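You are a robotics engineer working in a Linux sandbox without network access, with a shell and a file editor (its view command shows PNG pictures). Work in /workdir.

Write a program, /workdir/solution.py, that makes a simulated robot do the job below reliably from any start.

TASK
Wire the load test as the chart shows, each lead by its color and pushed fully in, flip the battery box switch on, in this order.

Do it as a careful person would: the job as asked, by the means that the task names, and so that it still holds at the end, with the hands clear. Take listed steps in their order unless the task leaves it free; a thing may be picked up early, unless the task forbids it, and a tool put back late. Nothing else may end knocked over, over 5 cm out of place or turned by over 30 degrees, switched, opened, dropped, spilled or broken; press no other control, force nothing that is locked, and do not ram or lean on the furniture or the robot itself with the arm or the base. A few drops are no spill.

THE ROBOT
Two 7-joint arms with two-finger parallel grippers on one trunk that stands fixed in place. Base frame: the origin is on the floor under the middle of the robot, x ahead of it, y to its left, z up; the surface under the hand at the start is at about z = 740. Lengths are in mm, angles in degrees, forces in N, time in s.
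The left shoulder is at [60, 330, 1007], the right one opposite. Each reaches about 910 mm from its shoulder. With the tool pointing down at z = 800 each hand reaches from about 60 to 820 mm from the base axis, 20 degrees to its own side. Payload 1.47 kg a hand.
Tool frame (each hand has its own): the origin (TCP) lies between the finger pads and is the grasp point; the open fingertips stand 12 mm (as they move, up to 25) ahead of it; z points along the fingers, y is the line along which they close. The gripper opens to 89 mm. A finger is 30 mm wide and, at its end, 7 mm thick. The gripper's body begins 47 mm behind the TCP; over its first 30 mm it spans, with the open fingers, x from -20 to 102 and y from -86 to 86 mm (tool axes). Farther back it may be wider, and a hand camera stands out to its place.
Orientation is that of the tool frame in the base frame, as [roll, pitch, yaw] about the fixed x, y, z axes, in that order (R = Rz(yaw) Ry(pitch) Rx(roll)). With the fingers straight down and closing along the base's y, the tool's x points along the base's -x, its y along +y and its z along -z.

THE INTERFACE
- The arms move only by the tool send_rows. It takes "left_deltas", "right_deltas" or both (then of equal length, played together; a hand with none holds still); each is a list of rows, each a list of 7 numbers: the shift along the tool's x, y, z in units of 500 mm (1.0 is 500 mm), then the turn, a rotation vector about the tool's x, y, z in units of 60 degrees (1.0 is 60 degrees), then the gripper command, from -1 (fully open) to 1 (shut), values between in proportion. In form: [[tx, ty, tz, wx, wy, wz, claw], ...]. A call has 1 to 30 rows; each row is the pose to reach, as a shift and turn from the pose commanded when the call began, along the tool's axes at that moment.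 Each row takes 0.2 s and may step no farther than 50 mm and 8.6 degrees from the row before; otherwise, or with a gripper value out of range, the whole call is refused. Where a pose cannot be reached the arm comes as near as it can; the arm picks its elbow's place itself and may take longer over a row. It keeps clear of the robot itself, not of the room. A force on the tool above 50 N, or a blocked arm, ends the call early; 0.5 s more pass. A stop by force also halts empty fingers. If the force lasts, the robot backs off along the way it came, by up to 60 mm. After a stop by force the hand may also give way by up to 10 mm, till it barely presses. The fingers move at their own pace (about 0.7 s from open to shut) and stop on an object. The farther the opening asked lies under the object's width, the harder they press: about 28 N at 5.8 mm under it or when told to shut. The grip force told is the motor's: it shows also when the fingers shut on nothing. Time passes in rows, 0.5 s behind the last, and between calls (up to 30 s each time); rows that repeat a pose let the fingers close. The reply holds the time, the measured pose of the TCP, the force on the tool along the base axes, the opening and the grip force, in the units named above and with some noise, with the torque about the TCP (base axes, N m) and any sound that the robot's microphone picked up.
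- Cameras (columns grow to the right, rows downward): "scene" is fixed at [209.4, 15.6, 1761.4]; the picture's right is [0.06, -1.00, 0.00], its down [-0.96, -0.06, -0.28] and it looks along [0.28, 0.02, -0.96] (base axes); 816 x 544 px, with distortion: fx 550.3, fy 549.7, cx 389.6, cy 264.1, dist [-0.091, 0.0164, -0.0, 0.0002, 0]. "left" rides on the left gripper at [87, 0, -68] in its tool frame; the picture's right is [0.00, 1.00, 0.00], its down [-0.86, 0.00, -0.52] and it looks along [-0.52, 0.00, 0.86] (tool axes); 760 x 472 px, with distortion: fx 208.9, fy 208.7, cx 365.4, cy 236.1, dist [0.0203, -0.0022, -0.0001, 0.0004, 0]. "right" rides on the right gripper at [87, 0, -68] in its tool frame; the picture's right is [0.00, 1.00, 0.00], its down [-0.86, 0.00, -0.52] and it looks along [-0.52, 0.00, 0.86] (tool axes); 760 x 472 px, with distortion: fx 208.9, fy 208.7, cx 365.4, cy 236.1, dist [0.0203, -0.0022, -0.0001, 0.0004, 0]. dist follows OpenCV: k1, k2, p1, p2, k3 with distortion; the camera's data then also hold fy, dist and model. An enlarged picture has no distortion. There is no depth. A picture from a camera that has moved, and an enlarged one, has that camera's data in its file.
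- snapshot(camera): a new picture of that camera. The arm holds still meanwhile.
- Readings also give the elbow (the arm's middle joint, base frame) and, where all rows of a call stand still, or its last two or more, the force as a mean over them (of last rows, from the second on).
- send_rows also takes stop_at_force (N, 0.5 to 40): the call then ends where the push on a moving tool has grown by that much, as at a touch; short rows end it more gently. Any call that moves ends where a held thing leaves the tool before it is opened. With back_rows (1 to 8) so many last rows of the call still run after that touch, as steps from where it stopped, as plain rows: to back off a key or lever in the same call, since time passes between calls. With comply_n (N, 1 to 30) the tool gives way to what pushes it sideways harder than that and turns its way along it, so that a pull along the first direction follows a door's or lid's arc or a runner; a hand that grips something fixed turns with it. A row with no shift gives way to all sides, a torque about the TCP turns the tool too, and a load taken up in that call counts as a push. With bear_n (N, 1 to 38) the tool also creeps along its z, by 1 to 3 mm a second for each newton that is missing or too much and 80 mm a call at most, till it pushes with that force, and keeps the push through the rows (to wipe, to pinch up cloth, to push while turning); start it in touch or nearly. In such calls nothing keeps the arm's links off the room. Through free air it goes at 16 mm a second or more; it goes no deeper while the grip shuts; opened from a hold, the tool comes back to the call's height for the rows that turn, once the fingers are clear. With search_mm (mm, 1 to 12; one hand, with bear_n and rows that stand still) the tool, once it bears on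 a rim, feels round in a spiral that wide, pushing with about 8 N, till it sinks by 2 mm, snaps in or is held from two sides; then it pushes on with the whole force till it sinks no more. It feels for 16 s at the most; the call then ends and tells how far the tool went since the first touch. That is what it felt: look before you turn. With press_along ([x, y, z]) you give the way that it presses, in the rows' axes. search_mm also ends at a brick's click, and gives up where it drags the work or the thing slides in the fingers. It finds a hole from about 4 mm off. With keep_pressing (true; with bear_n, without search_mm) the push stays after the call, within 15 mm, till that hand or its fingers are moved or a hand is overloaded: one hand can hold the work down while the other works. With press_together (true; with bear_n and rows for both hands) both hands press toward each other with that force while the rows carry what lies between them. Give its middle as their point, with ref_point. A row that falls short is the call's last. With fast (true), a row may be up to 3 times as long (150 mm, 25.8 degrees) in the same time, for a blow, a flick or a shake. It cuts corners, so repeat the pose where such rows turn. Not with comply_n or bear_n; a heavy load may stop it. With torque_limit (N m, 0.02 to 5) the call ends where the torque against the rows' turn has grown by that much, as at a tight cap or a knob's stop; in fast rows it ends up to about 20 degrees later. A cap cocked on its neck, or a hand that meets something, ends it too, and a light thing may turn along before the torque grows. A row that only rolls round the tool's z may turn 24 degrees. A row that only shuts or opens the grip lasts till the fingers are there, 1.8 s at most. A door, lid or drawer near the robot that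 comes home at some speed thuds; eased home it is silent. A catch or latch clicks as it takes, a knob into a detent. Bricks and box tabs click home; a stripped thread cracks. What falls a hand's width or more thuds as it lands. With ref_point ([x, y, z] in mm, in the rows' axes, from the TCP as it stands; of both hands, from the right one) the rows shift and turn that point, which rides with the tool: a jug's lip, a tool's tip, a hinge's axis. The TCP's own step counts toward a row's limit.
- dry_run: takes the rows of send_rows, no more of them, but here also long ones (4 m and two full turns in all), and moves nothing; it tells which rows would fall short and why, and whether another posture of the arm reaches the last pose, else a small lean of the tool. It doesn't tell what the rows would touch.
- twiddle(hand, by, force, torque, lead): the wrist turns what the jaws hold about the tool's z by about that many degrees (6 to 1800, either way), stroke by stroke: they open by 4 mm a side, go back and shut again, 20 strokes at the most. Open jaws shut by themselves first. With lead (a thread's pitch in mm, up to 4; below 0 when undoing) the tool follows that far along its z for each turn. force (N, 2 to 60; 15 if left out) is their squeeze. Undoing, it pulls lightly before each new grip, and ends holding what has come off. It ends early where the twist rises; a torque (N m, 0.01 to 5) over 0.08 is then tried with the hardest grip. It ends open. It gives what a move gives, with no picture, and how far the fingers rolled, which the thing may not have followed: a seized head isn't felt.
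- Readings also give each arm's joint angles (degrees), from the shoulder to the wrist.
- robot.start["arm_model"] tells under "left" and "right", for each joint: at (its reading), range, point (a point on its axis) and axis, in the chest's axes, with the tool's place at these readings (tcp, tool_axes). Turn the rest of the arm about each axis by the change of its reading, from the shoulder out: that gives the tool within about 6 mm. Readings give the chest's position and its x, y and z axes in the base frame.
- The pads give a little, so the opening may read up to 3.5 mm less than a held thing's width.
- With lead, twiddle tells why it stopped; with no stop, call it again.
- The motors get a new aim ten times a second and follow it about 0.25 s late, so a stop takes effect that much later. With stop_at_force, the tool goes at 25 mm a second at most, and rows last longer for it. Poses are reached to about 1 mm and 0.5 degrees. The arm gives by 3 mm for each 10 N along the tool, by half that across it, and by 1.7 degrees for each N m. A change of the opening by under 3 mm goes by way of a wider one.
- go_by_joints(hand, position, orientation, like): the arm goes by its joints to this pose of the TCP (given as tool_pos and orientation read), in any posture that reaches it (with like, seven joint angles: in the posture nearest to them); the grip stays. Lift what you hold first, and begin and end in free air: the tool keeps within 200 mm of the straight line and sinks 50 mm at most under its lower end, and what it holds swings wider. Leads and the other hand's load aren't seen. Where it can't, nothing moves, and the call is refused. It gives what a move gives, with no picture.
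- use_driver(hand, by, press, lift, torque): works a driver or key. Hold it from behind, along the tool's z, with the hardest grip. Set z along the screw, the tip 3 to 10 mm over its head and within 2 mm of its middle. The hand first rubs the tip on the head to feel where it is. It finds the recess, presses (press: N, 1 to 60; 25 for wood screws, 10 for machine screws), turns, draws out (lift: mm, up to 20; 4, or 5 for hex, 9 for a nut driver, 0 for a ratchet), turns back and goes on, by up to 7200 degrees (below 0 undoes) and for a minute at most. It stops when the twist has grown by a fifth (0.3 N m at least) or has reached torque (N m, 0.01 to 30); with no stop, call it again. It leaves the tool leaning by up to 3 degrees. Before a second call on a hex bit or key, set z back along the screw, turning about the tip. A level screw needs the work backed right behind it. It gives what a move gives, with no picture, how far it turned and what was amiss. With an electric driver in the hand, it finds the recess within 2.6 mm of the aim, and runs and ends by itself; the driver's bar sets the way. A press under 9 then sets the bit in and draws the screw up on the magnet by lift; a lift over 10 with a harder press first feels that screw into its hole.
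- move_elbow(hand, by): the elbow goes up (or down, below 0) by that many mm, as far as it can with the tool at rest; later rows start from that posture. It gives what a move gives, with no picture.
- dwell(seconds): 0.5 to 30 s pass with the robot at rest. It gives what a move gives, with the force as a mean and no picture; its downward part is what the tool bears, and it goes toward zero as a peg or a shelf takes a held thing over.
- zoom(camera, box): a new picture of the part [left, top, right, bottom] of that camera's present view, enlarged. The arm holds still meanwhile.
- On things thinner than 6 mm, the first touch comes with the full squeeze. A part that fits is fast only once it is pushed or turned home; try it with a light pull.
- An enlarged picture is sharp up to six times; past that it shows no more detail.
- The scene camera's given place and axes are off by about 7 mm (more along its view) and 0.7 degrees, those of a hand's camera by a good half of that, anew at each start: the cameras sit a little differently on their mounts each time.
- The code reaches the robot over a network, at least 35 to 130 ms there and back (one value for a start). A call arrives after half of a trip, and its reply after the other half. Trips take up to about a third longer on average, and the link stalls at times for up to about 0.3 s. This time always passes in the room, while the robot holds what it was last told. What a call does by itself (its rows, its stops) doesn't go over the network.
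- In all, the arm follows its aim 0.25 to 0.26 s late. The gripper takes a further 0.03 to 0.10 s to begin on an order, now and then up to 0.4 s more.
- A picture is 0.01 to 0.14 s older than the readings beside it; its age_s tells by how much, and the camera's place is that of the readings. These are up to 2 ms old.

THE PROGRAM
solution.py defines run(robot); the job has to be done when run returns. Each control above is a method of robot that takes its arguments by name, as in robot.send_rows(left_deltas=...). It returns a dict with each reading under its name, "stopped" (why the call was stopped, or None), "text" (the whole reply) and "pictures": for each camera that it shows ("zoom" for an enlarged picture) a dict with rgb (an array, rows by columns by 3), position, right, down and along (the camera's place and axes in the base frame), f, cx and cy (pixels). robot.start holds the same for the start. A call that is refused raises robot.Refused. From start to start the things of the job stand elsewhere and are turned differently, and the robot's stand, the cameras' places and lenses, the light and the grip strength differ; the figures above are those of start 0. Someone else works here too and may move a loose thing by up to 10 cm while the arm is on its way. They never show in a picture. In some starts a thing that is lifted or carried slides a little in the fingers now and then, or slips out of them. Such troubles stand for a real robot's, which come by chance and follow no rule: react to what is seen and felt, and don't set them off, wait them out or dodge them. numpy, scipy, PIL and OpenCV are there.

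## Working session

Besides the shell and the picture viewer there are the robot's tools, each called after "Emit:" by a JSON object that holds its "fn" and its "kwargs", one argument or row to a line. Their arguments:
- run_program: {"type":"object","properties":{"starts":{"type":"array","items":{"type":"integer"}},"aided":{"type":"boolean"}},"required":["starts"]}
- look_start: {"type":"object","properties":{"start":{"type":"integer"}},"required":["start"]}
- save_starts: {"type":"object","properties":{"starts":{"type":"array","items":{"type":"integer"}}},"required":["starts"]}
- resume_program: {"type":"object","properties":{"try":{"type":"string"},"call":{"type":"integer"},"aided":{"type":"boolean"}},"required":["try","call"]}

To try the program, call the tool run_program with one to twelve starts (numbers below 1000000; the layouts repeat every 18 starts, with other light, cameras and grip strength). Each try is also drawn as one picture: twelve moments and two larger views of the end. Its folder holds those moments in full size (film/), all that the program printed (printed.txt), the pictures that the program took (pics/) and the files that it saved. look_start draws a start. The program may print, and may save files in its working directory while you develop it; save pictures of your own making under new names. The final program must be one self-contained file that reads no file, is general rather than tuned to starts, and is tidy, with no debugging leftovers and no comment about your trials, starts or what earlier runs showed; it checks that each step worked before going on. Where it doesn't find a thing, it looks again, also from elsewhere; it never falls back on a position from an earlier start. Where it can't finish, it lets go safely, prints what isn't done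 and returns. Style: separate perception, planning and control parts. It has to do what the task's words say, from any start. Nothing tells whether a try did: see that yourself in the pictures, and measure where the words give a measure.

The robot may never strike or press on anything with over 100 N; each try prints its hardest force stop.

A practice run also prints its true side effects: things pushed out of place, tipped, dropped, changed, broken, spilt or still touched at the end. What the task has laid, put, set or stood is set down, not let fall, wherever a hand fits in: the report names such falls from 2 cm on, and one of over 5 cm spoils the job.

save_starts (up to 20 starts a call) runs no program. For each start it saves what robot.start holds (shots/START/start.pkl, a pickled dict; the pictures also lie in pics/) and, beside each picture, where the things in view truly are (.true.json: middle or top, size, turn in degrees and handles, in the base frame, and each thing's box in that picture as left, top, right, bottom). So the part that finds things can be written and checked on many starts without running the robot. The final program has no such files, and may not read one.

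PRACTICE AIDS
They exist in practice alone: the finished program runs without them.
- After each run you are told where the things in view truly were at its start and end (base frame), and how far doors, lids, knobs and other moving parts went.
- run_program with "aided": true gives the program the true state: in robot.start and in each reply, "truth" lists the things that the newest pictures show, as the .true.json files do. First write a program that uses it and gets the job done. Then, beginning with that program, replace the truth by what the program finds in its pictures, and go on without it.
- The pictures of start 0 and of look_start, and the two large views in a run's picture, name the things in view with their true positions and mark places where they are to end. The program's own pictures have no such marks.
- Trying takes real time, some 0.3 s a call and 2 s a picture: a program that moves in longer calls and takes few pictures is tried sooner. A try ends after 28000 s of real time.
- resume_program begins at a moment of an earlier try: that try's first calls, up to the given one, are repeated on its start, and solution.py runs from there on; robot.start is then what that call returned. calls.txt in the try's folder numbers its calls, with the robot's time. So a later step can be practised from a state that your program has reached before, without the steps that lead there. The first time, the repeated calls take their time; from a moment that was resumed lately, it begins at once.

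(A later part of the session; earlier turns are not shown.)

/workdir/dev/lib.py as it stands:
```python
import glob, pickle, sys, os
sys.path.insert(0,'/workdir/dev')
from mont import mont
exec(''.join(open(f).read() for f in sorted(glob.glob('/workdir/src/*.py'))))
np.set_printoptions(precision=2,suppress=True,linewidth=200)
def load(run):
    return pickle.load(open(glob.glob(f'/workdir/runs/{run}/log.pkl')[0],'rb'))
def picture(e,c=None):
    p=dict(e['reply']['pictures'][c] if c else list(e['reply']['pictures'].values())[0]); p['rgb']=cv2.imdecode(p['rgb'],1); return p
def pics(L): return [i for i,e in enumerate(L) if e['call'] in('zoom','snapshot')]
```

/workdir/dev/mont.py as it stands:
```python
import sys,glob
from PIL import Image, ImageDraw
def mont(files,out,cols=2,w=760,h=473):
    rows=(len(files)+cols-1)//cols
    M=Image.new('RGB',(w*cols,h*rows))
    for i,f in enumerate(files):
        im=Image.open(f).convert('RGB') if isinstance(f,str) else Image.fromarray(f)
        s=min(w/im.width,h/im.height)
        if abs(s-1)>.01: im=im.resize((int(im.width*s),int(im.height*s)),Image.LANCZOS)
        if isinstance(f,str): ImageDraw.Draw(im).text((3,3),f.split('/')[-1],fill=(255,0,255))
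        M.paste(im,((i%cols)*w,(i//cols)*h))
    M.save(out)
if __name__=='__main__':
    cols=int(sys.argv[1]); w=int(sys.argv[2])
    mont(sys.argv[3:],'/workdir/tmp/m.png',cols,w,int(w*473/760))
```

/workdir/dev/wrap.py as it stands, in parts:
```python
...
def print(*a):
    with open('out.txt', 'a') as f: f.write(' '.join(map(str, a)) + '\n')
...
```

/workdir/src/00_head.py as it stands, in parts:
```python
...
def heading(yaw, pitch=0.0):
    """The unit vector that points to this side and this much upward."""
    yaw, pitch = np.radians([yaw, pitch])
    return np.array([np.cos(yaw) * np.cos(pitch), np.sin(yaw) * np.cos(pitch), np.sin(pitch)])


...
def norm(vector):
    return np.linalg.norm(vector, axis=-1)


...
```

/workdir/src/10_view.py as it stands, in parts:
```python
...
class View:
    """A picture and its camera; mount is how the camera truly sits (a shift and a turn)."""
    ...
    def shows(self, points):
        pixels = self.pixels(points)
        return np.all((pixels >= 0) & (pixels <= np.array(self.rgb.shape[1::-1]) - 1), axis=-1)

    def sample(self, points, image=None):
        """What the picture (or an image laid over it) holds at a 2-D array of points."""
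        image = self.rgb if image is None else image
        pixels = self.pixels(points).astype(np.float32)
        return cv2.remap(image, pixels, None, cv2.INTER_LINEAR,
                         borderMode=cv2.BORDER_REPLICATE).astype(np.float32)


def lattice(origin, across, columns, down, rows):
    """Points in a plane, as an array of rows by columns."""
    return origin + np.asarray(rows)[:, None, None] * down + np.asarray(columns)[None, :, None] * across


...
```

Emit:
{"fn": "run_program", "kwargs": {
  "starts": [18,1,16,13],
  "aided": true
}}

```text
start 18: the program ran to its end; ended at 490 s after 396 calls; force stops 0; side effects: none; picture: runs/007_start18/film.png
truly, at the start (base frame, mm): black banana lead middle [394.0, 176.0, 742.0]; black rig plug middle [507.0, 169.0, 745.0], turned 73.0 degrees; black rig plug middle [492.0, 119.0, 745.0], turned 73.0 degrees; red banana lead middle [407.0, 72.0, 742.0]; red rig plug middle [519.0, 46.0, 745.0], turned 64.0 degrees; red rig plug middle [495.0, -1.0, 745.0], turned 64.0 degrees; yellow banana lead middle [430.0, 274.0, 742.0]; yellow rig plug middle [541.0, 300.0, 745.0], turned 90.0 degrees; yellow rig plug middle [541.0, 248.0, 745.0], turned 90.0 degrees; orange banana lead middle [444.0, -211.0, 742.0]; orange rig plug middle [552.0, -174.0, 745.0], turned 96.0 degrees; orange rig plug middle [557.0, -226.0, 745.0], turned 96.0 degrees; blue banana lead middle [378.0, -36.0, 742.0]; blue rig plug middle [490.0, -56.0, 745.0], turned 66.0 degrees; blue rig plug middle [469.0, -104.0, 745.0], turned 66.0 degrees; battery box switch middle [624.0, 231.0, 827.0], turned to -12.0 degrees (shut -12.0, open 12.0)
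truly, at the end (base frame, mm): black banana lead middle [493.0, 96.0, 764.0]; black rig plug middle [587.0, 212.0, 782.0], turned 87.0 degrees; black rig plug middle [564.0, -28.0, 782.0], turned 100.0 degrees; red banana lead middle [509.0, 46.0, 762.0]; red rig plug middle [586.0, 67.0, 745.0], turned 89.0 degrees; red rig plug middle [601.0, 118.0, 782.0], turned 90.0 degrees; yellow banana lead middle [516.0, -28.0, 787.0]; yellow rig plug middle [602.0, 78.0, 782.0], turned 91.0 degrees; yellow rig plug middle [571.0, -67.0, 782.0], turned 100.0 degrees; orange banana lead middle [524.0, -209.0, 765.0]; orange rig plug middle [579.0, -106.0, 782.0], turned 101.0 degrees; orange rig plug middle [600.0, -197.0, 782.0], turned 90.0 degrees; blue banana lead middle [380.0, -34.0, 742.0]; blue rig plug middle [491.0, -55.0, 745.0], turned 65.0 degrees; blue rig plug middle [471.0, -103.0, 746.0], turned 63.0 degrees; battery box switch middle [624.0, 231.0, 827.0], turned to -12.0 degrees (shut -12.0, open 12.0)
truly, parts that move: battery box switch turns from -12 (shut) to 12 (open) degrees: -12 at the start, -12 to -12 on the way, -12 at the end

start 1: the program crashed; ended at 189 s after 147 calls; force stops 0; side effects: none; picture: runs/007_start1/film.png
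truly, at the start (base frame, mm): black banana lead middle [420.0, 9.0, 742.0]; black rig plug middle [533.0, 20.0, 745.0], turned 82.0 degrees; black rig plug middle [526.0, -31.0, 745.0], turned 82.0 degrees; red banana lead middle [487.0, -111.0, 742.0]; red rig plug middle [599.0, -93.0, 745.0], turned 86.0 degrees; red rig plug middle [596.0, -145.0, 745.0], turned 86.0 degrees; yellow banana lead middle [464.0, 162.0, 742.0]; yellow rig plug middle [578.0, 167.0, 745.0], turned 80.0 degrees; yellow rig plug middle [569.0, 116.0, 745.0], turned 80.0 degrees; orange banana lead middle [426.0, -363.0, 742.0]; orange rig plug middle [521.0, -304.0, 745.0], turned 113.0 degrees; orange rig plug middle [541.0, -351.0, 745.0], turned 113.0 degrees; blue banana lead middle [474.0, -226.0, 742.0]; blue rig plug middle [588.0, -211.0, 745.0], turned 84.0 degrees; blue rig plug middle [583.0, -262.0, 745.0], turned 84.0 degrees; battery box switch middle [671.0, 127.0, 827.0], turned to -12.0 degrees (shut -12.0, open 12.0)
truly, at the end (base frame, mm): black banana lead middle [496.0, 84.0, 753.0]; black rig plug middle [635.0, 105.0, 782.0], turned 92.0 degrees; black rig plug middle [533.0, -37.0, 746.0], turned 44.0 degrees; red banana lead middle [524.0, 87.0, 762.0]; red rig plug middle [634.0, 145.0, 782.0], turned 92.0 degrees; red rig plug middle [627.0, 19.0, 782.0], turned 85.0 degrees; yellow banana lead middle [464.0, 162.0, 742.0]; yellow rig plug middle [578.0, 167.0, 745.0], turned 80.0 degrees; yellow rig plug middle [569.0, 116.0, 745.0], turned 80.0 degrees; orange banana lead middle [426.0, -363.0, 742.0]; orange rig plug middle [521.0, -304.0, 745.0], turned 113.0 degrees; orange rig plug middle [541.0, -351.0, 745.0], turned 113.0 degrees; blue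 banana lead middle [474.0, -226.0, 742.0]; blue rig plug middle [588.0, -211.0, 745.0], turned 84.0 degrees; blue rig plug middle [583.0, -262.0, 745.0], turned 84.0 degrees; battery box switch middle [671.0, 127.0, 827.0], turned to -12.0 degrees (shut -12.0, open 12.0)
truly, parts that move: battery box switch turns from -12 (shut) to 12 (open) degrees: -12 at the start, -12 to -12 on the way, -12 at the end
Traceback (most recent call last):
  File "solution.py", line 536, in run
    try: _run(REC)
         ~~~~^^^^^
  File "solution.py", line 475, in run
    bn,lab=CHART[colour][k]; box=boxes[bn]; s=box.socket(lab)
                                 ~~~~~^^^^
KeyError: 'converter'

start 16: the program crashed; ended at 315 s after 245 calls; force stops 0; side effects: rig converter was pushed out of place; picture: runs/007_start16/film.png
truly, at the start (base frame, mm): black banana lead middle [479.0, 77.0, 742.0]; black rig plug middle [591.0, 94.0, 745.0], turned 85.0 degrees; black rig plug middle [587.0, 43.0, 745.0], turned 85.0 degrees; red banana lead middle [433.0, -50.0, 742.0]; red rig plug middle [546.0, -38.0, 745.0], turned 83.0 degrees; red rig plug middle [540.0, -90.0, 745.0], turned 83.0 degrees; yellow banana lead middle [460.0, 228.0, 742.0]; yellow rig plug middle [570.0, 258.0, 745.0], turned 92.0 degrees; yellow rig plug middle [571.0, 206.0, 745.0], turned 92.0 degrees; orange banana lead middle [461.0, -254.0, 742.0]; orange rig plug middle [575.0, -255.0, 745.0], turned 76.0 degrees; orange rig plug middle [563.0, -306.0, 745.0], turned 76.0 degrees; blue banana lead middle [476.0, -160.0, 742.0]; blue rig plug middle [588.0, -137.0, 745.0], turned 88.0 degrees; blue rig plug middle [587.0, -189.0, 745.0], turned 88.0 degrees; battery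 box switch middle [663.0, 180.0, 827.0], turned to -12.0 degrees (shut -12.0, open 12.0)
truly, at the end (base frame, mm): black banana lead middle [567.0, 86.0, 793.0]; black rig plug middle [630.0, 155.0, 782.0], turned 100.0 degrees; black rig plug middle [538.0, 18.0, 783.0], turned 55.0 degrees; red banana lead middle [570.0, 120.0, 767.0]; red rig plug middle [561.0, 159.0, 750.0], turned -32.0 degrees; red rig plug middle [649.0, 90.0, 782.0], turned 81.0 degrees; yellow banana lead middle [461.0, 232.0, 742.0]; yellow rig plug middle [572.0, 270.0, 746.0], turned 95.0 degrees; yellow rig plug middle [572.0, 207.0, 746.0], turned 90.0 degrees; orange banana lead middle [461.0, -254.0, 742.0]; orange rig plug middle [575.0, -255.0, 745.0], turned 76.0 degrees; orange rig plug middle [563.0, -306.0, 745.0], turned 76.0 degrees; blue banana lead middle [471.0, -199.0, 749.0]; blue rig plug middle [529.0, -105.0, 746.0], turned 117.0 degrees; blue rig plug middle [583.0, -204.0, 747.0], turned -93.0 degrees; battery box switch middle [663.0, 182.0, 827.0], turned to -12.0 degrees (shut -12.0, open 12.0)
truly, parts that move: battery box switch turns from -12 (shut) to 12 (open) degrees: -12 at the start, -12 to -12 on the way, -12 at the end
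Traceback (most recent call last):
  File "solution.py", line 536, in run
    try: _run(REC)
         ~~~~^^^^^
  File "solution.py", line 471, in run
    survey()
    ~~~~~~^^
  File "solution.py", line 465, in survey
    h.go(park[n],stride=45)
    ~~~~^^^^^^^^^^^^^^^^^^^
  File "solution.py", line 408, in go
    raise Setback(f"the {self.name} hand was stopped: {stopped}")
<run_path>.Setback: the right hand was stopped: out of reach

start 13: the program ran to its end; ended at 454 s after 378 calls; force stops 0; side effects: none; picture: runs/007_start13/film.png
truly, at the start (base frame, mm): black banana lead middle [402.0, 243.0, 742.0]; black rig plug middle [515.0, 256.0, 745.0], turned 83.0 degrees; black rig plug middle [508.0, 204.0, 745.0], turned 83.0 degrees; red banana lead middle [377.0, 98.0, 742.0]; red rig plug middle [485.0, 137.0, 745.0], turned 97.0 degrees; red rig plug middle [491.0, 85.0, 745.0], turned 97.0 degrees; yellow banana lead middle [341.0, 347.0, 742.0]; yellow rig plug middle [455.0, 335.0, 745.0], turned 71.0 degrees; yellow rig plug middle [437.0, 286.0, 745.0], turned 71.0 degrees; orange banana lead middle [417.0, -87.0, 742.0]; orange rig plug middle [528.0, -62.0, 745.0], turned 90.0 degrees; orange rig plug middle [528.0, -114.0, 745.0], turned 90.0 degrees; blue banana lead middle [433.0, 28.0, 742.0]; blue rig plug middle [548.0, 29.0, 745.0], turned 77.0 degrees; blue rig plug middle [536.0, -22.0, 745.0], turned 77.0 degrees; battery box switch middle [633.0, 336.0, 827.0], turned to -12.0 degrees (shut -12.0, open 12.0)
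truly, at the end (base frame, mm): black banana lead middle [473.0, 282.0, 751.0]; black rig plug middle [597.0, 316.0, 782.0], turned 89.0 degrees; black rig plug middle [561.0, 204.0, 746.0], turned 75.0 degrees; red banana lead middle [494.0, 302.0, 766.0]; red rig plug middle [577.0, 226.0, 782.0], turned 89.0 degrees; red rig plug middle [597.0, 356.0, 782.0], turned 89.0 degrees; yellow banana lead middle [485.0, 126.0, 760.0]; yellow rig plug middle [582.0, 68.0, 779.0], turned 86.0 degrees; yellow rig plug middle [577.0, 186.0, 782.0], turned 90.0 degrees; orange banana lead middle [481.0, -41.0, 761.0]; orange rig plug middle [587.0, 28.0, 782.0], turned 87.0 degrees; orange rig plug middle [584.0, -93.0, 781.0], turned 89.0 degrees; blue banana lead middle [505.0, -58.0, 775.0]; blue rig plug middle [589.0, -12.0, 782.0], turned 86.0 degrees; blue rig plug middle [591.0, -134.0, 782.0], turned 88.0 degrees; battery box switch middle [633.0, 336.0, 827.0], turned to -12.0 degrees (shut -12.0, open 12.0)
truly, parts that move: battery box switch turns from -12 (shut) to 12 (open) degrees: -12 at the start, -12 to -12 on the way, -12 at the end
```

```bash
cd /workdir; for R in $(ls -d runs/* | tail -4); do echo $R; grep -E "^==|  z |^   b|^   s|setback|real|miss" $R/out.txt | cut -c1-110 | tr -s ' ' | tr '\n' ' ' | sed 's/==/\n/g'; echo; done
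```

```text
runs/007_start1
miss converter miss converter 
 43 red [599. -93. 745.5] -4.0 90 battery + ['left', 'right']  z 767.0 gap 11.0 25.2 [-36.34 0. 28.6 ] 90  b [16.73 -0.39 -1.65] F [-3. -2.79 -2.5 ] 11.0 ['heard: snap'] 
 78 red [ 586. -132. 746.5] -52.0 90 ammeter IN ['right', 'left']  z 767.1 gap 10.9 24.8 [-32.88 0. 27.27] 91  b [15.39 -0.33 0.06] F [-4.2 0.92 -0.9 ] 10.9 ['heard: snap'] 
 113 black [533. 20. 746.5] -8.0 90 battery - ['left', 'right']  z 767.0 gap 10.8 25.1 [-34.92 0. 27.02] 90  b [15.06 -0.52 -1.7 ] F [-1.14 -3.76 -2.4 ] 10.8 ['heard: snap'] real 314 cpu 3 
runs/007_start13

 43 red [485. 137. 745.5] 7.0 90 ammeter IN ['left']  z 767.2 gap 10.8 22.8 [-35.3 0. 28.12] 90  b [16.94 -0.3 -0.67] F [-4.89 -0.27 -2.2 ] 10.8 ['heard: snap'] 
 78 red [497. 79. 746.5] -41.0 90 battery + ['left']  z 767.2 gap 11.0 23.4 [-33.69 0. 26.89] 90  b [15.68 0.05 -0.55] F [-5.71 0.42 -2.4 ] 11.0 ['heard: snap'] 
 113 yellow [437. 286. 746.5] -19.0 90 ammeter OUT ['left']  z 768.0 gap 10.9 22.6 [-35.22 0. 27.9 ] 91  b [17.78 -1.74 -0.2 ] F [-4.17 -0.94 -1.6 ] 10.9 ['heard: snap'] 
 148 yellow [463. 345. 746.5] 41.0 90 converter IN+ ['left']  z 770.0 gap 10.2 22.4 [-34.52 0. 31.14] 90  b [8.03 0.58 0.9 ] F [-0.19 -0.11 0.4 ] 0.0 ['stopped in row 3 (left hand): the held thing left the tool;  
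 183 black [554. 260. 746.5] 3.0 90 battery - ['left']  z 767.2 gap 11.1 22.4 [-33.01 0. 26.88] 91  b [15.67 -0.2 -0.53] F [-4.6 -0.17 -1.9 ] 11.1 ['heard: snap'] 
 218 black [560. 204. 746.5] -14.0 90 converter IN- ['left', 'right']  setback the left hand was stopped: out of reach 
 238 blue [536. -22. 745.5] -13.0 90 load - ['right', 'left']  z 767.2 gap 10.8 22.3 [-35.47 0. 27.1 ] 90  b [16.46 -0.69 0.26] F [-4.3 -0.09 -1.6 ] 10.8 ['heard: snap'] 
 273 blue [551. 31. 746.5] 36.0 90 converter OUT- ['left', 'right']  z 767.0 gap 10.8 23.7 [-36. 0. 28.39] 90  b [17.36 -1.35 0.76] F [-5.11 -4.18 -3.3 ] 10.8 ['heard: snap'] 
 308 orange [528. -62. 746.5] 0.0 90 converter OUT+ ['right', 'left']  z 767.0 gap 10.6 22.9 [-34.1 0. 26.81] 90  b [14.33 -1.61 -1.22] F [-7.84 -2.39 0.3 ] 10.6 [] 
 343 orange [ 540. -122. 746.5] -19.0 90 load + ['right', 'left']  z 767.1 gap 11.0 22.9 [-34.52 0. 26.77] 91  b [10.24 0.54 -2.66] F [-8.8 -1.69 -3.6 ] 11.0 [] real 815 cpu 7 
runs/007_start16

 43 black [587. 43. 745.5] -5.0 90 converter IN- ['right', 'left']  z 767.0 gap 11.0 28.1 [-34.58 0. 27.41] 89  b [17.42 2.2 0.87] F [-5.8 1.69 -3.1 ] 11.0 ['heard: snap'] 
 78 black [594. 98. 746.5] 31.0 90 battery - ['left', 'right']  z 767.2 gap 11.2 28.3 [-34.04 0. 27.07] 91  b [16.37 0.51 -0.16] F [-4.35 -3.4 1. ] 11.2 ['heard: snap'] 
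 113 red [540. -90. 746.5] -7.0 90 ammeter IN ['right', 'left']  z 767.0 gap 11.0 27.8 [-34.92 0. 28.17] 90  b [16.87 0.76 -0.37] F [-3.13 3.28 -1. ] 11.0 ['heard: snap'] 
 148 red [561. -31. 746.5] -217.0 90 battery + ['left']  z 769.9 gap 10.4 28.2 [-33.87 0. 28.59] 89  s [ 17.84 -19.6 -2.59] F [-0.89 -2.79 0.1 ] 2.3 ['the left tool went since the first touch: [18.7, -12.1  b [ 18.22 -20.22 -2.49] F [-3.7 -4.33 -0.5 ] 2.3 [] 
 184 yellow [570. 258. 745.5] 2.0 90 ammeter OUT ['left']  z 772.3 gap 3.0 23.5 [-36.56 0. 36.07] 90  b [18.29 -0.94 1.79] F [-2.29 -0.19 -0.4 ] 3.0 [] 
 219 yellow [572. 265. 746.5] 5.0 90 converter IN+ ['left']  z 770.5 gap 10.0 27.8 [-32.98 0. 30.55] 90  setback the left hand was stopped: stopped in row 4 (left hand): the held thing left the tool; the commanded real 576 cpu 5 
runs/007_start18

 43 yellow [541. 248. 745.5] 0.0 90 converter IN+ ['left']  z 767.3 gap 10.8 27.6 [-36.93 0. 27.51] 90  b [15.83 0.32 1.32] F [-4.6 -0.69 -4.3 ] 10.8 ['heard: snap'] 
 78 yellow [517. 253. 746.5] 64.0 88 ammeter OUT ['left', 'right']  z 767.1 gap 11.1 27.9 [-36.58 0. 27.26] 88  b [16.89 -0.96 0.76] F [-6.1 -0.58 0.7 ] 11.1 ['heard: snap'] 
 113 black [508. 167. 746.5] -15.0 90 battery - ['left']  z 767.1 gap 11.0 28.0 [-32.82 0. 27.8 ] 90  s [11.07 0.91 -0.51] F [-1.51 0.11 0.5 ] 11.0 ['the left tool went since the first touch: [11.7, 2.3, 1.  b [15.26 0.83 -1.12] F [-1.84 -2.81 -5. ] 11.0 ['heard: snap'] 
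 149 black [497. 111. 746.5] -38.0 90 converter IN- ['right', 'left']  z 766.9 gap 10.8 28.3 [-36.06 0. 26.91] 90  s [10.91 -0.37 0.8 ] F [-0.4 -0.2 -0.3] 10.8 ['the right tool went since the first touch: [10.0, -2.6, 1.2  b [16.44 0.26 0.43] F [-3.09 3.21 -3.3 ] 10.8 ['heard: snap'] 
 185 red [519. 46. 745.5] -26.0 90 battery + ['left']  z 774.1 gap 0.1 23.3 [-32.59 0. 33.66] 96  b [18.53 0.38 0.27] F [-2.18 -0.43 -1.3 ] 0.1 [] 
 220 red [495. -1. 746.5] -26.0 90 ammeter IN ['left', 'right']  z 767.1 gap 10.7 28.1 [-36.02 0. 27.38] 90  s [13.58 0.45 -0.34] F [ 0.3 -0.7 0.2] 10.7 ['the left tool went since the first touch: [12.9, 1.3, 2.9]'  b [17.01 0.26 -0.91] F [-1.8 -0.99 -2.5 ] 10.7 ['heard: snap'] 
 256 orange [ 552. -174. 745.5] 6.0 90 converter OUT+ ['right', 'left']  z 767.0 gap 10.8 28.2 [-36.33 0. 27.49] 89  b [15.31 0.17 -0.12] F [-4.5 -0.19 -1.2 ] 10.8 ['heard: snap'] 
 291 orange [ 559. -228. 746.5] -28.0 90 load + ['right']  z 767.3 gap 10.8 28.5 [-34.92 0. 27.33] 90  b [14.71 -0.16 -0.54] F [-3.49 2.31 -2. ] 10.8 ['heard: snap'] 
 326 blue [ 469. -104. 746.5] -24.0 90 load - ['right']  z 775.5 gap 1.4 28.2 [-35.33 0. 36.05] 90  b [20.24 1.73 -0.73] F [-3.17 9.61 -0.5 ] 1.4 [] 
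 361 blue [490. -56. 745.5] -24.0 90 converter OUT- ['right', 'left']  z 767.1 gap 2.7 25.1 [-35.35 0. 34.65] 91  b [ 8.89 3.33 -0.78] F [-9.59 2.83 -1.1 ] 2.3 [] real 878 cpu 7 
```

```bash
cd /workdir; cat >> dev/lib.py <<'EOF'
def cal(run): return pickle.load(open(f'/workdir/runs/{run}/cal.pkl','rb'))
EOF
cat > tmp/a.py <<'EOF'
exec(open('/workdir/dev/lib.py').read())
o=[]
for r,ks in (('007_start18',(1,2,3,4,6,8)),('007_start13',(1,2,3,5,8,10)),('007_start16',(2,3,4,5)),('007_start1',(1,2,3))):
    L=load(r); M,B=cal(r); m=B['battery'][0]
    I=[i for i in pics(L) if L[i]['kw'].get('box')==[148,0,582,270]]
    pts=lattice(np.array([m[0]+60,m[1]+130,746]),heading(-90),np.arange(0,700,1.1),heading(180),np.arange(0,350,1.1))
    for k in ks:
        V=[View(picture(L[i]),M[L[i]['kw']['camera']]) for i in I[6*k:6*k+6]]
        d=np.array([np.where(v.shows(pts),norm(pts-v.place),1e9) for v in V]).argmin(0)
        im=np.choose(d[...,None],[v.sample(pts) for v in V]).astype(np.uint8)
        cv2.putText(im,f'{r} {k}',(5,310),0,.5,(255,0,255)); o.append(im)
mont(o,'tmp/m.png',3,637,319)
EOF
python3 tmp/a.py
```

```text
(no output)
```

View /workdir/tmp/m.png

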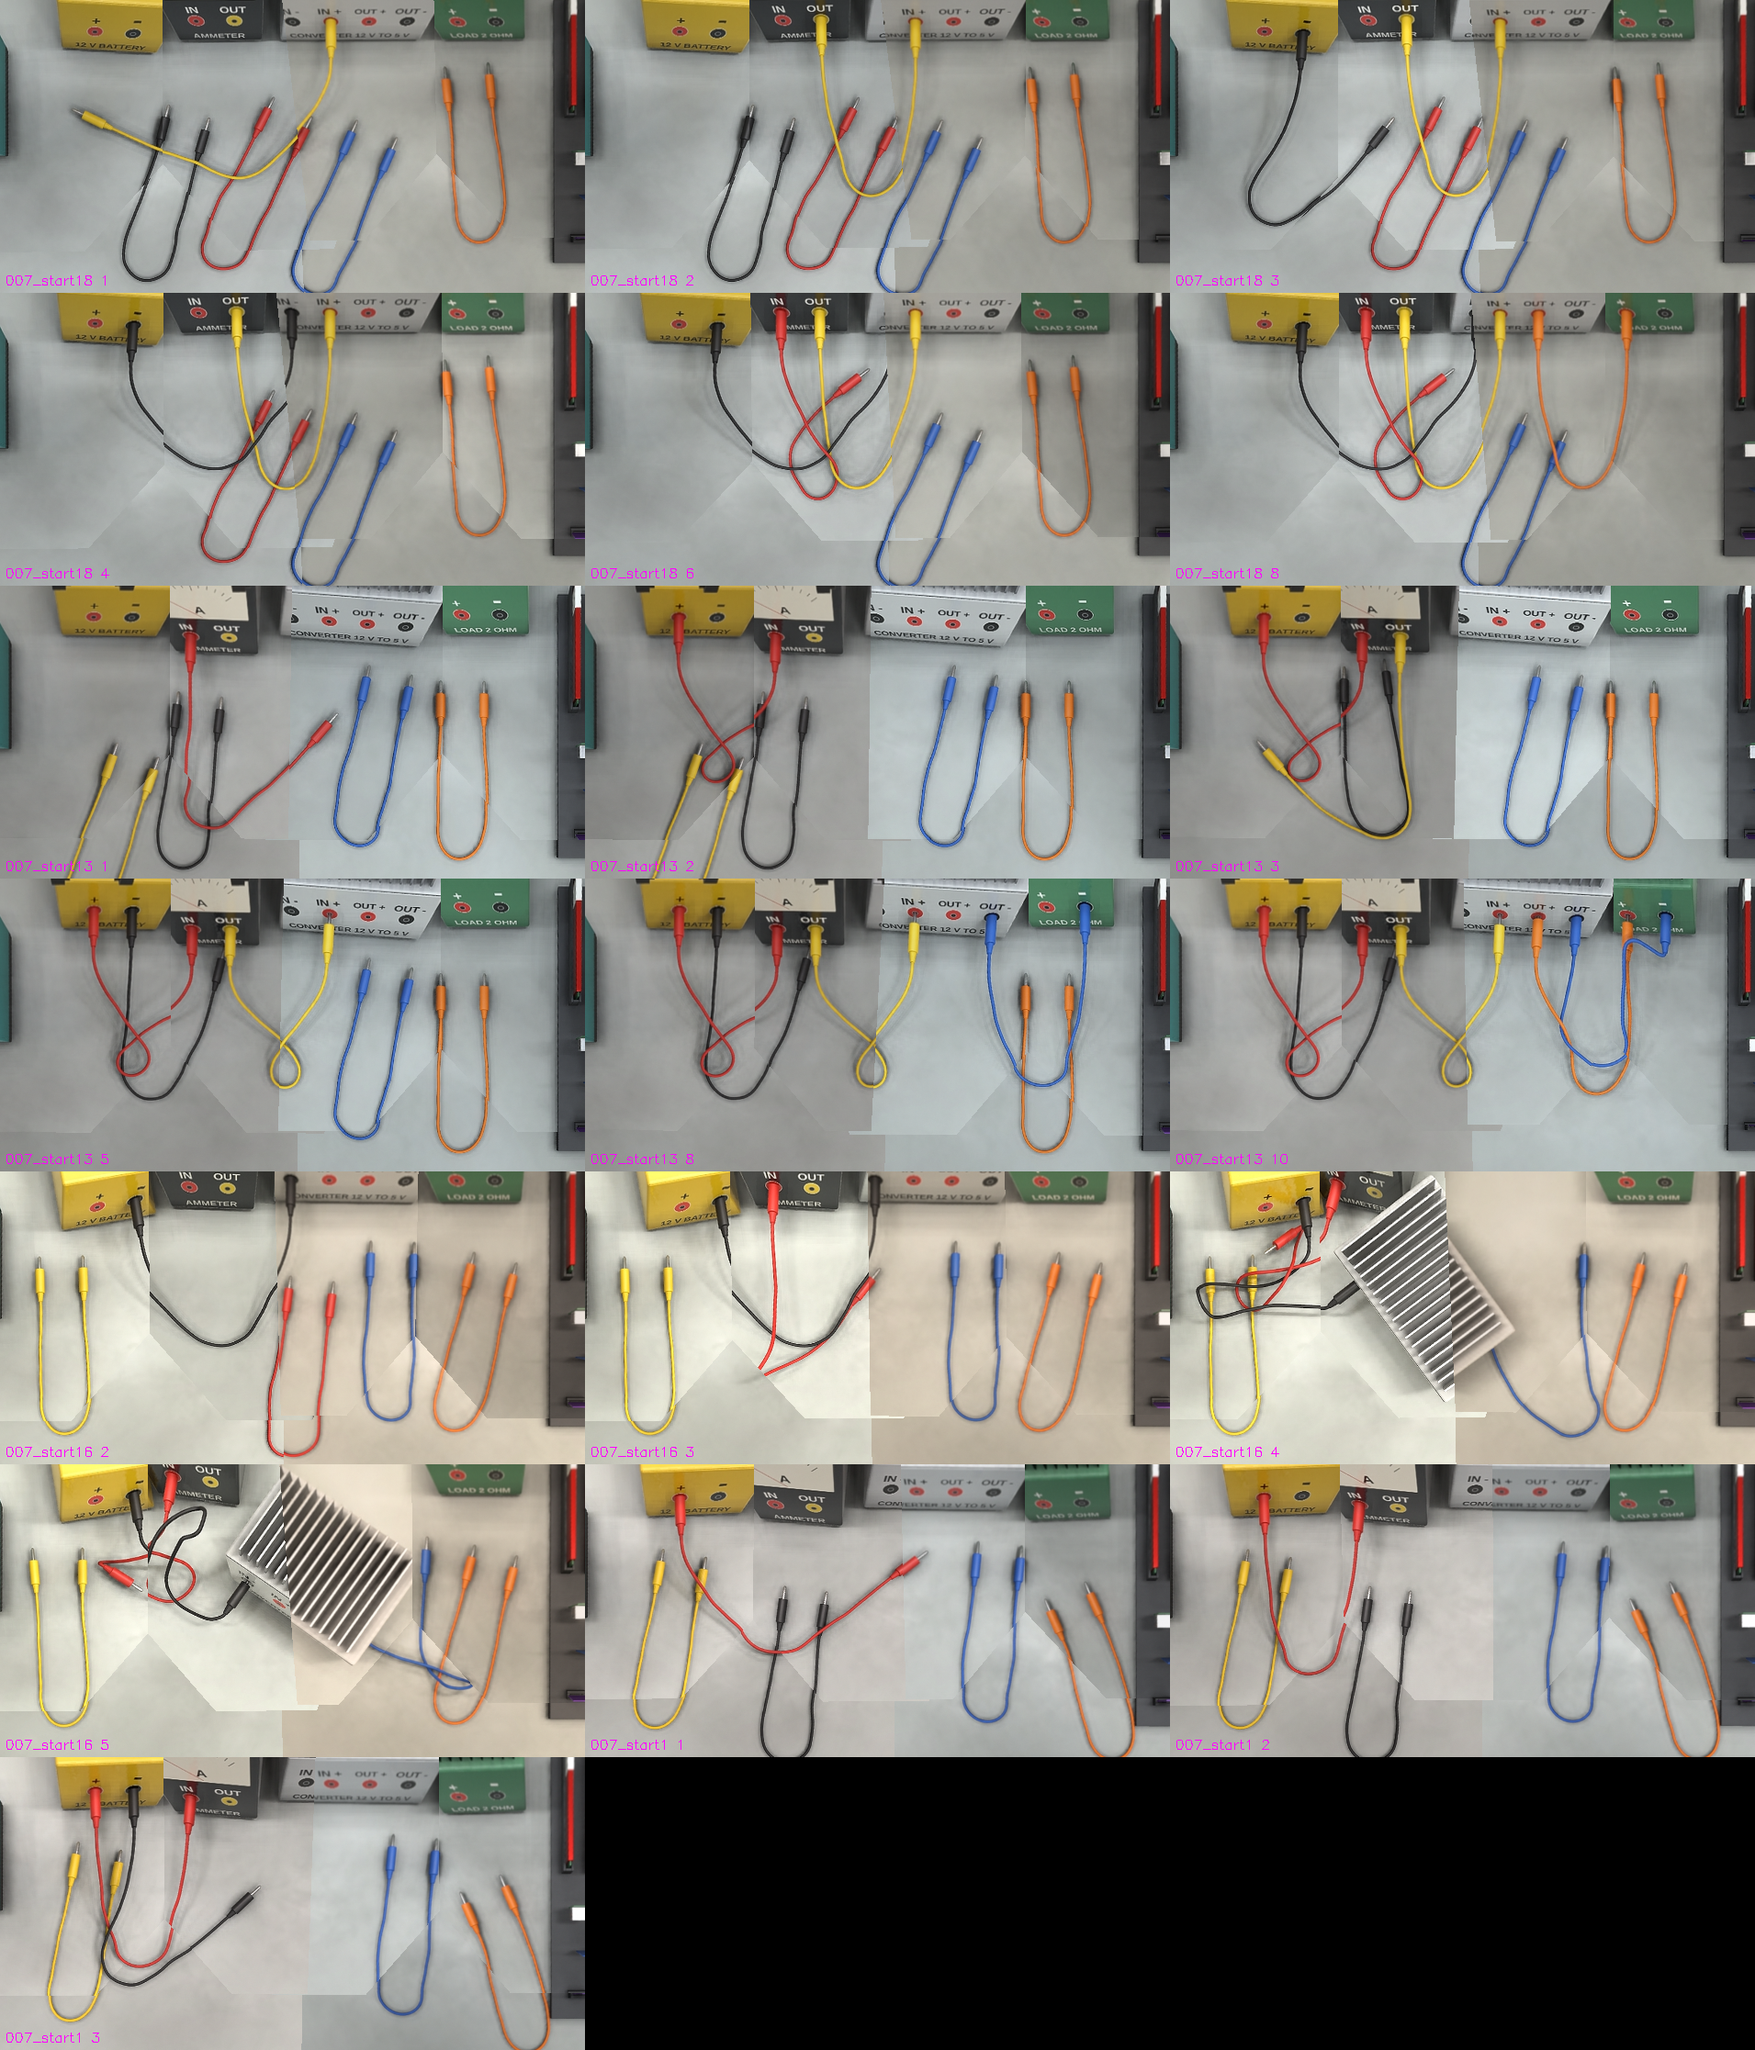

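```bash
cd /workdir; cat >> dev/lib.py <<'EOF'
def notes(r): return [l[:230] for l in r['text'].split('\n') if not l.startswith(('left_','right_','chest','t:','left joints','right joints'))]
def show(L,a,b,J=False):
    for i in range(a,min(b,len(L))):
        e=L[i]; r=e['reply']; k=e['kw']
        h='left' if 'left_deltas' in k else 'right' if 'right_deltas' in k else k.get('hand')
        if h: print(i,h[0],r['t'],len(k.get(h+'_deltas',[])),r[h+'_tool_pos'],r[h+'_orientation'],'F',r[h+'_wrist_force'],r[h+'_finger_gap'],r[h+'_joint angles'] if J else '',{a:b for a,b in k.items() if 'deltas' not in a and np.isscalar(b)},notes(r))
        else: print(i,e['call'],k)
EOF
cat > tmp/a.py <<'EOF'
exec(open('/workdir/dev/lib.py').read())
L=load('007_start13'); show(L,218,223,True)
L=load('007_start16'); show(L,243,246,True); print(L[245]['reply']['left_tool_pos'])
L=load('007_start18'); show(L,126,132); 
for i in (27,200,390): print(L[i]['reply'].get('left_joint angles') or L[i-1]['reply'].get('left_joint angles'),L[i]['reply'].get('right_joint angles') or L[i-1]['reply'].get('right_joint angles'))
print(cal('007_start18'))
o=[picture(L[i])['rgb'] for i in pics(L) if 122<i<130]
L=load('007_start1'); I=pics(L); o+=[picture(L[I[k]])['rgb'] for k in (6,7,11)]
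L=load('007_start16'); I=[i for i in pics(L) if L[i]['kw'].get('box')==[148,0,582,270]]; o+=[picture(L[I[k]])['rgb'] for k in (0,1,3,4)]
mont(o,'tmp/m.png',3,608,378)
EOF
python3 tmp/a.py
```

```text
218 l 266.7 13 [543.6, 207.3, 820.2] [180.0, 7.4, 166.0] F [-0.4, -0.1, 0.3] 16.8 [-58.7, 58.3, 82.8, 122.5, -71.0, 62.8, -134.6] {} []
219 zoom {'camera': 'left', 'box': [291, 185, 432, 273]}
220 l 267.8 2 [543.7, 207.2, 795.2] [179.7, 7.6, 166.2] F [-5.5, 3.4, 14.7] 16.1 [-57.1, 60.1, 79.5, 122.9, -74.9, 61.1, -132.6] {} []
221 l 268.6 1 [543.7, 205.9, 792.3] [179.3, 7.3, 166.5] F [-21.9, 8.9, 29.3] 16.8 [-56.2, 60.0, 78.9, 122.4, -75.0, 61.3, -132.0] {} []
222 l 269.4 1 [543.8, 205.8, 791.6] [179.4, 7.3, 166.5] F [-21.0, 6.7, 28.9] 16.4 [-56.1, 60.0, 78.8, 122.3, -75.0, 61.3, -132.0] {} []
243 r 312.3 5 [584.1, -82.2, 978.0] [-179.9, -0.1, 179.9] F [-0.7, 0.4, 0.4] 16.7 [-25.8, 46.2, 77.5, 84.7, -45.0, 84.9, -128.2] {} []
244 zoom {'camera': 'right', 'box': [148, 0, 582, 270]}
245 r 314.8 8 [474.8, -398.1, 1004.0] [180.0, 0.0, 179.9] F [0.1, -0.4, -0.6] 16.7 [-96.8, 52.5, 113.4, 118.4, -46.8, 89.3, -150.5] {} []
[471.5, 332.8, 990.2]
126 l 159.6 2 [557.7, 211.8, 804.8] [-180.0, 7.9, 176.6] F [0.0, 0.0, 0.6] 11.0  {} []
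127 l 161.4 6 [561.4, 211.0, 803.6] [179.8, 7.5, 176.7] F [-9.7, 3.6, 3.2] 11.0  {} []
128 l 165.2 2 [572.8, 213.3, 804.9] [-179.7, 7.3, 176.2] F [-1.5, 0.2, 0.5] 11.0  {'bear_n': 10, 'search_mm': 5} ['the left tool went since the first touch: [11.7, 2.3, 1.2]', 'stopped in row 2 (left hand): it sank and bears again, or is held from two sides; the commanded pose is now the measured one']
129 l 167.4 8 [577.2, 213.2, 804.6] [-179.6, 6.8, 175.9] F [-2.0, -2.7, -5.0] 11.0  {'comply_n': 3} ['heard: snap']
130 zoom {'camera': 'left', 'box': [296, 260, 422, 338]}
131 l 168.9 1 [577.3, 213.2, 804.7] [-179.6, 6.8, 175.9] F [-0.4, 0.4, 0.2] 16.8  {} []
[-95.8, 64.1, 119.7, 127.8, -51.5, 94.9, -139.2] [-43.2, 50.6, 93.5, 119.8, -61.4, 71.9, -104.5]
[-57.6, 55.5, 76.6, 116.9, -68.9, 59.4, -131.3] [-102.9, 57.6, 120.2, 128.6, -46.9, 89.9, -145.4]
[25.6, -22.6, -26.7, 132.6, -10.6, 68.2, -175.4] [-128.7, -3.6, 134.2, 114.3, 2.6, 62.2, -174.7]
({'left': array([ 3.75,  1.17, -1.15,  0.35,  0.28, -0.32]), 'right': array([ 3.44,  5.45,  1.55,  0.62, -0.15, -0.3 ])}, {'ammeter': (array([611.09,  97.  , 782.  ]), np.float64(0.16592438214004523)), 'battery': (array([598.84, 230.45, 782.  ]), np.float64(-3.273440392965781)), 'converter': (array([612.05, -57.55, 782.  ]), np.float64(0.17245561686531452)), 'load': (array([ 612.03, -217.49,  782.  ]), np.float64(0.19541399004849136))})
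```

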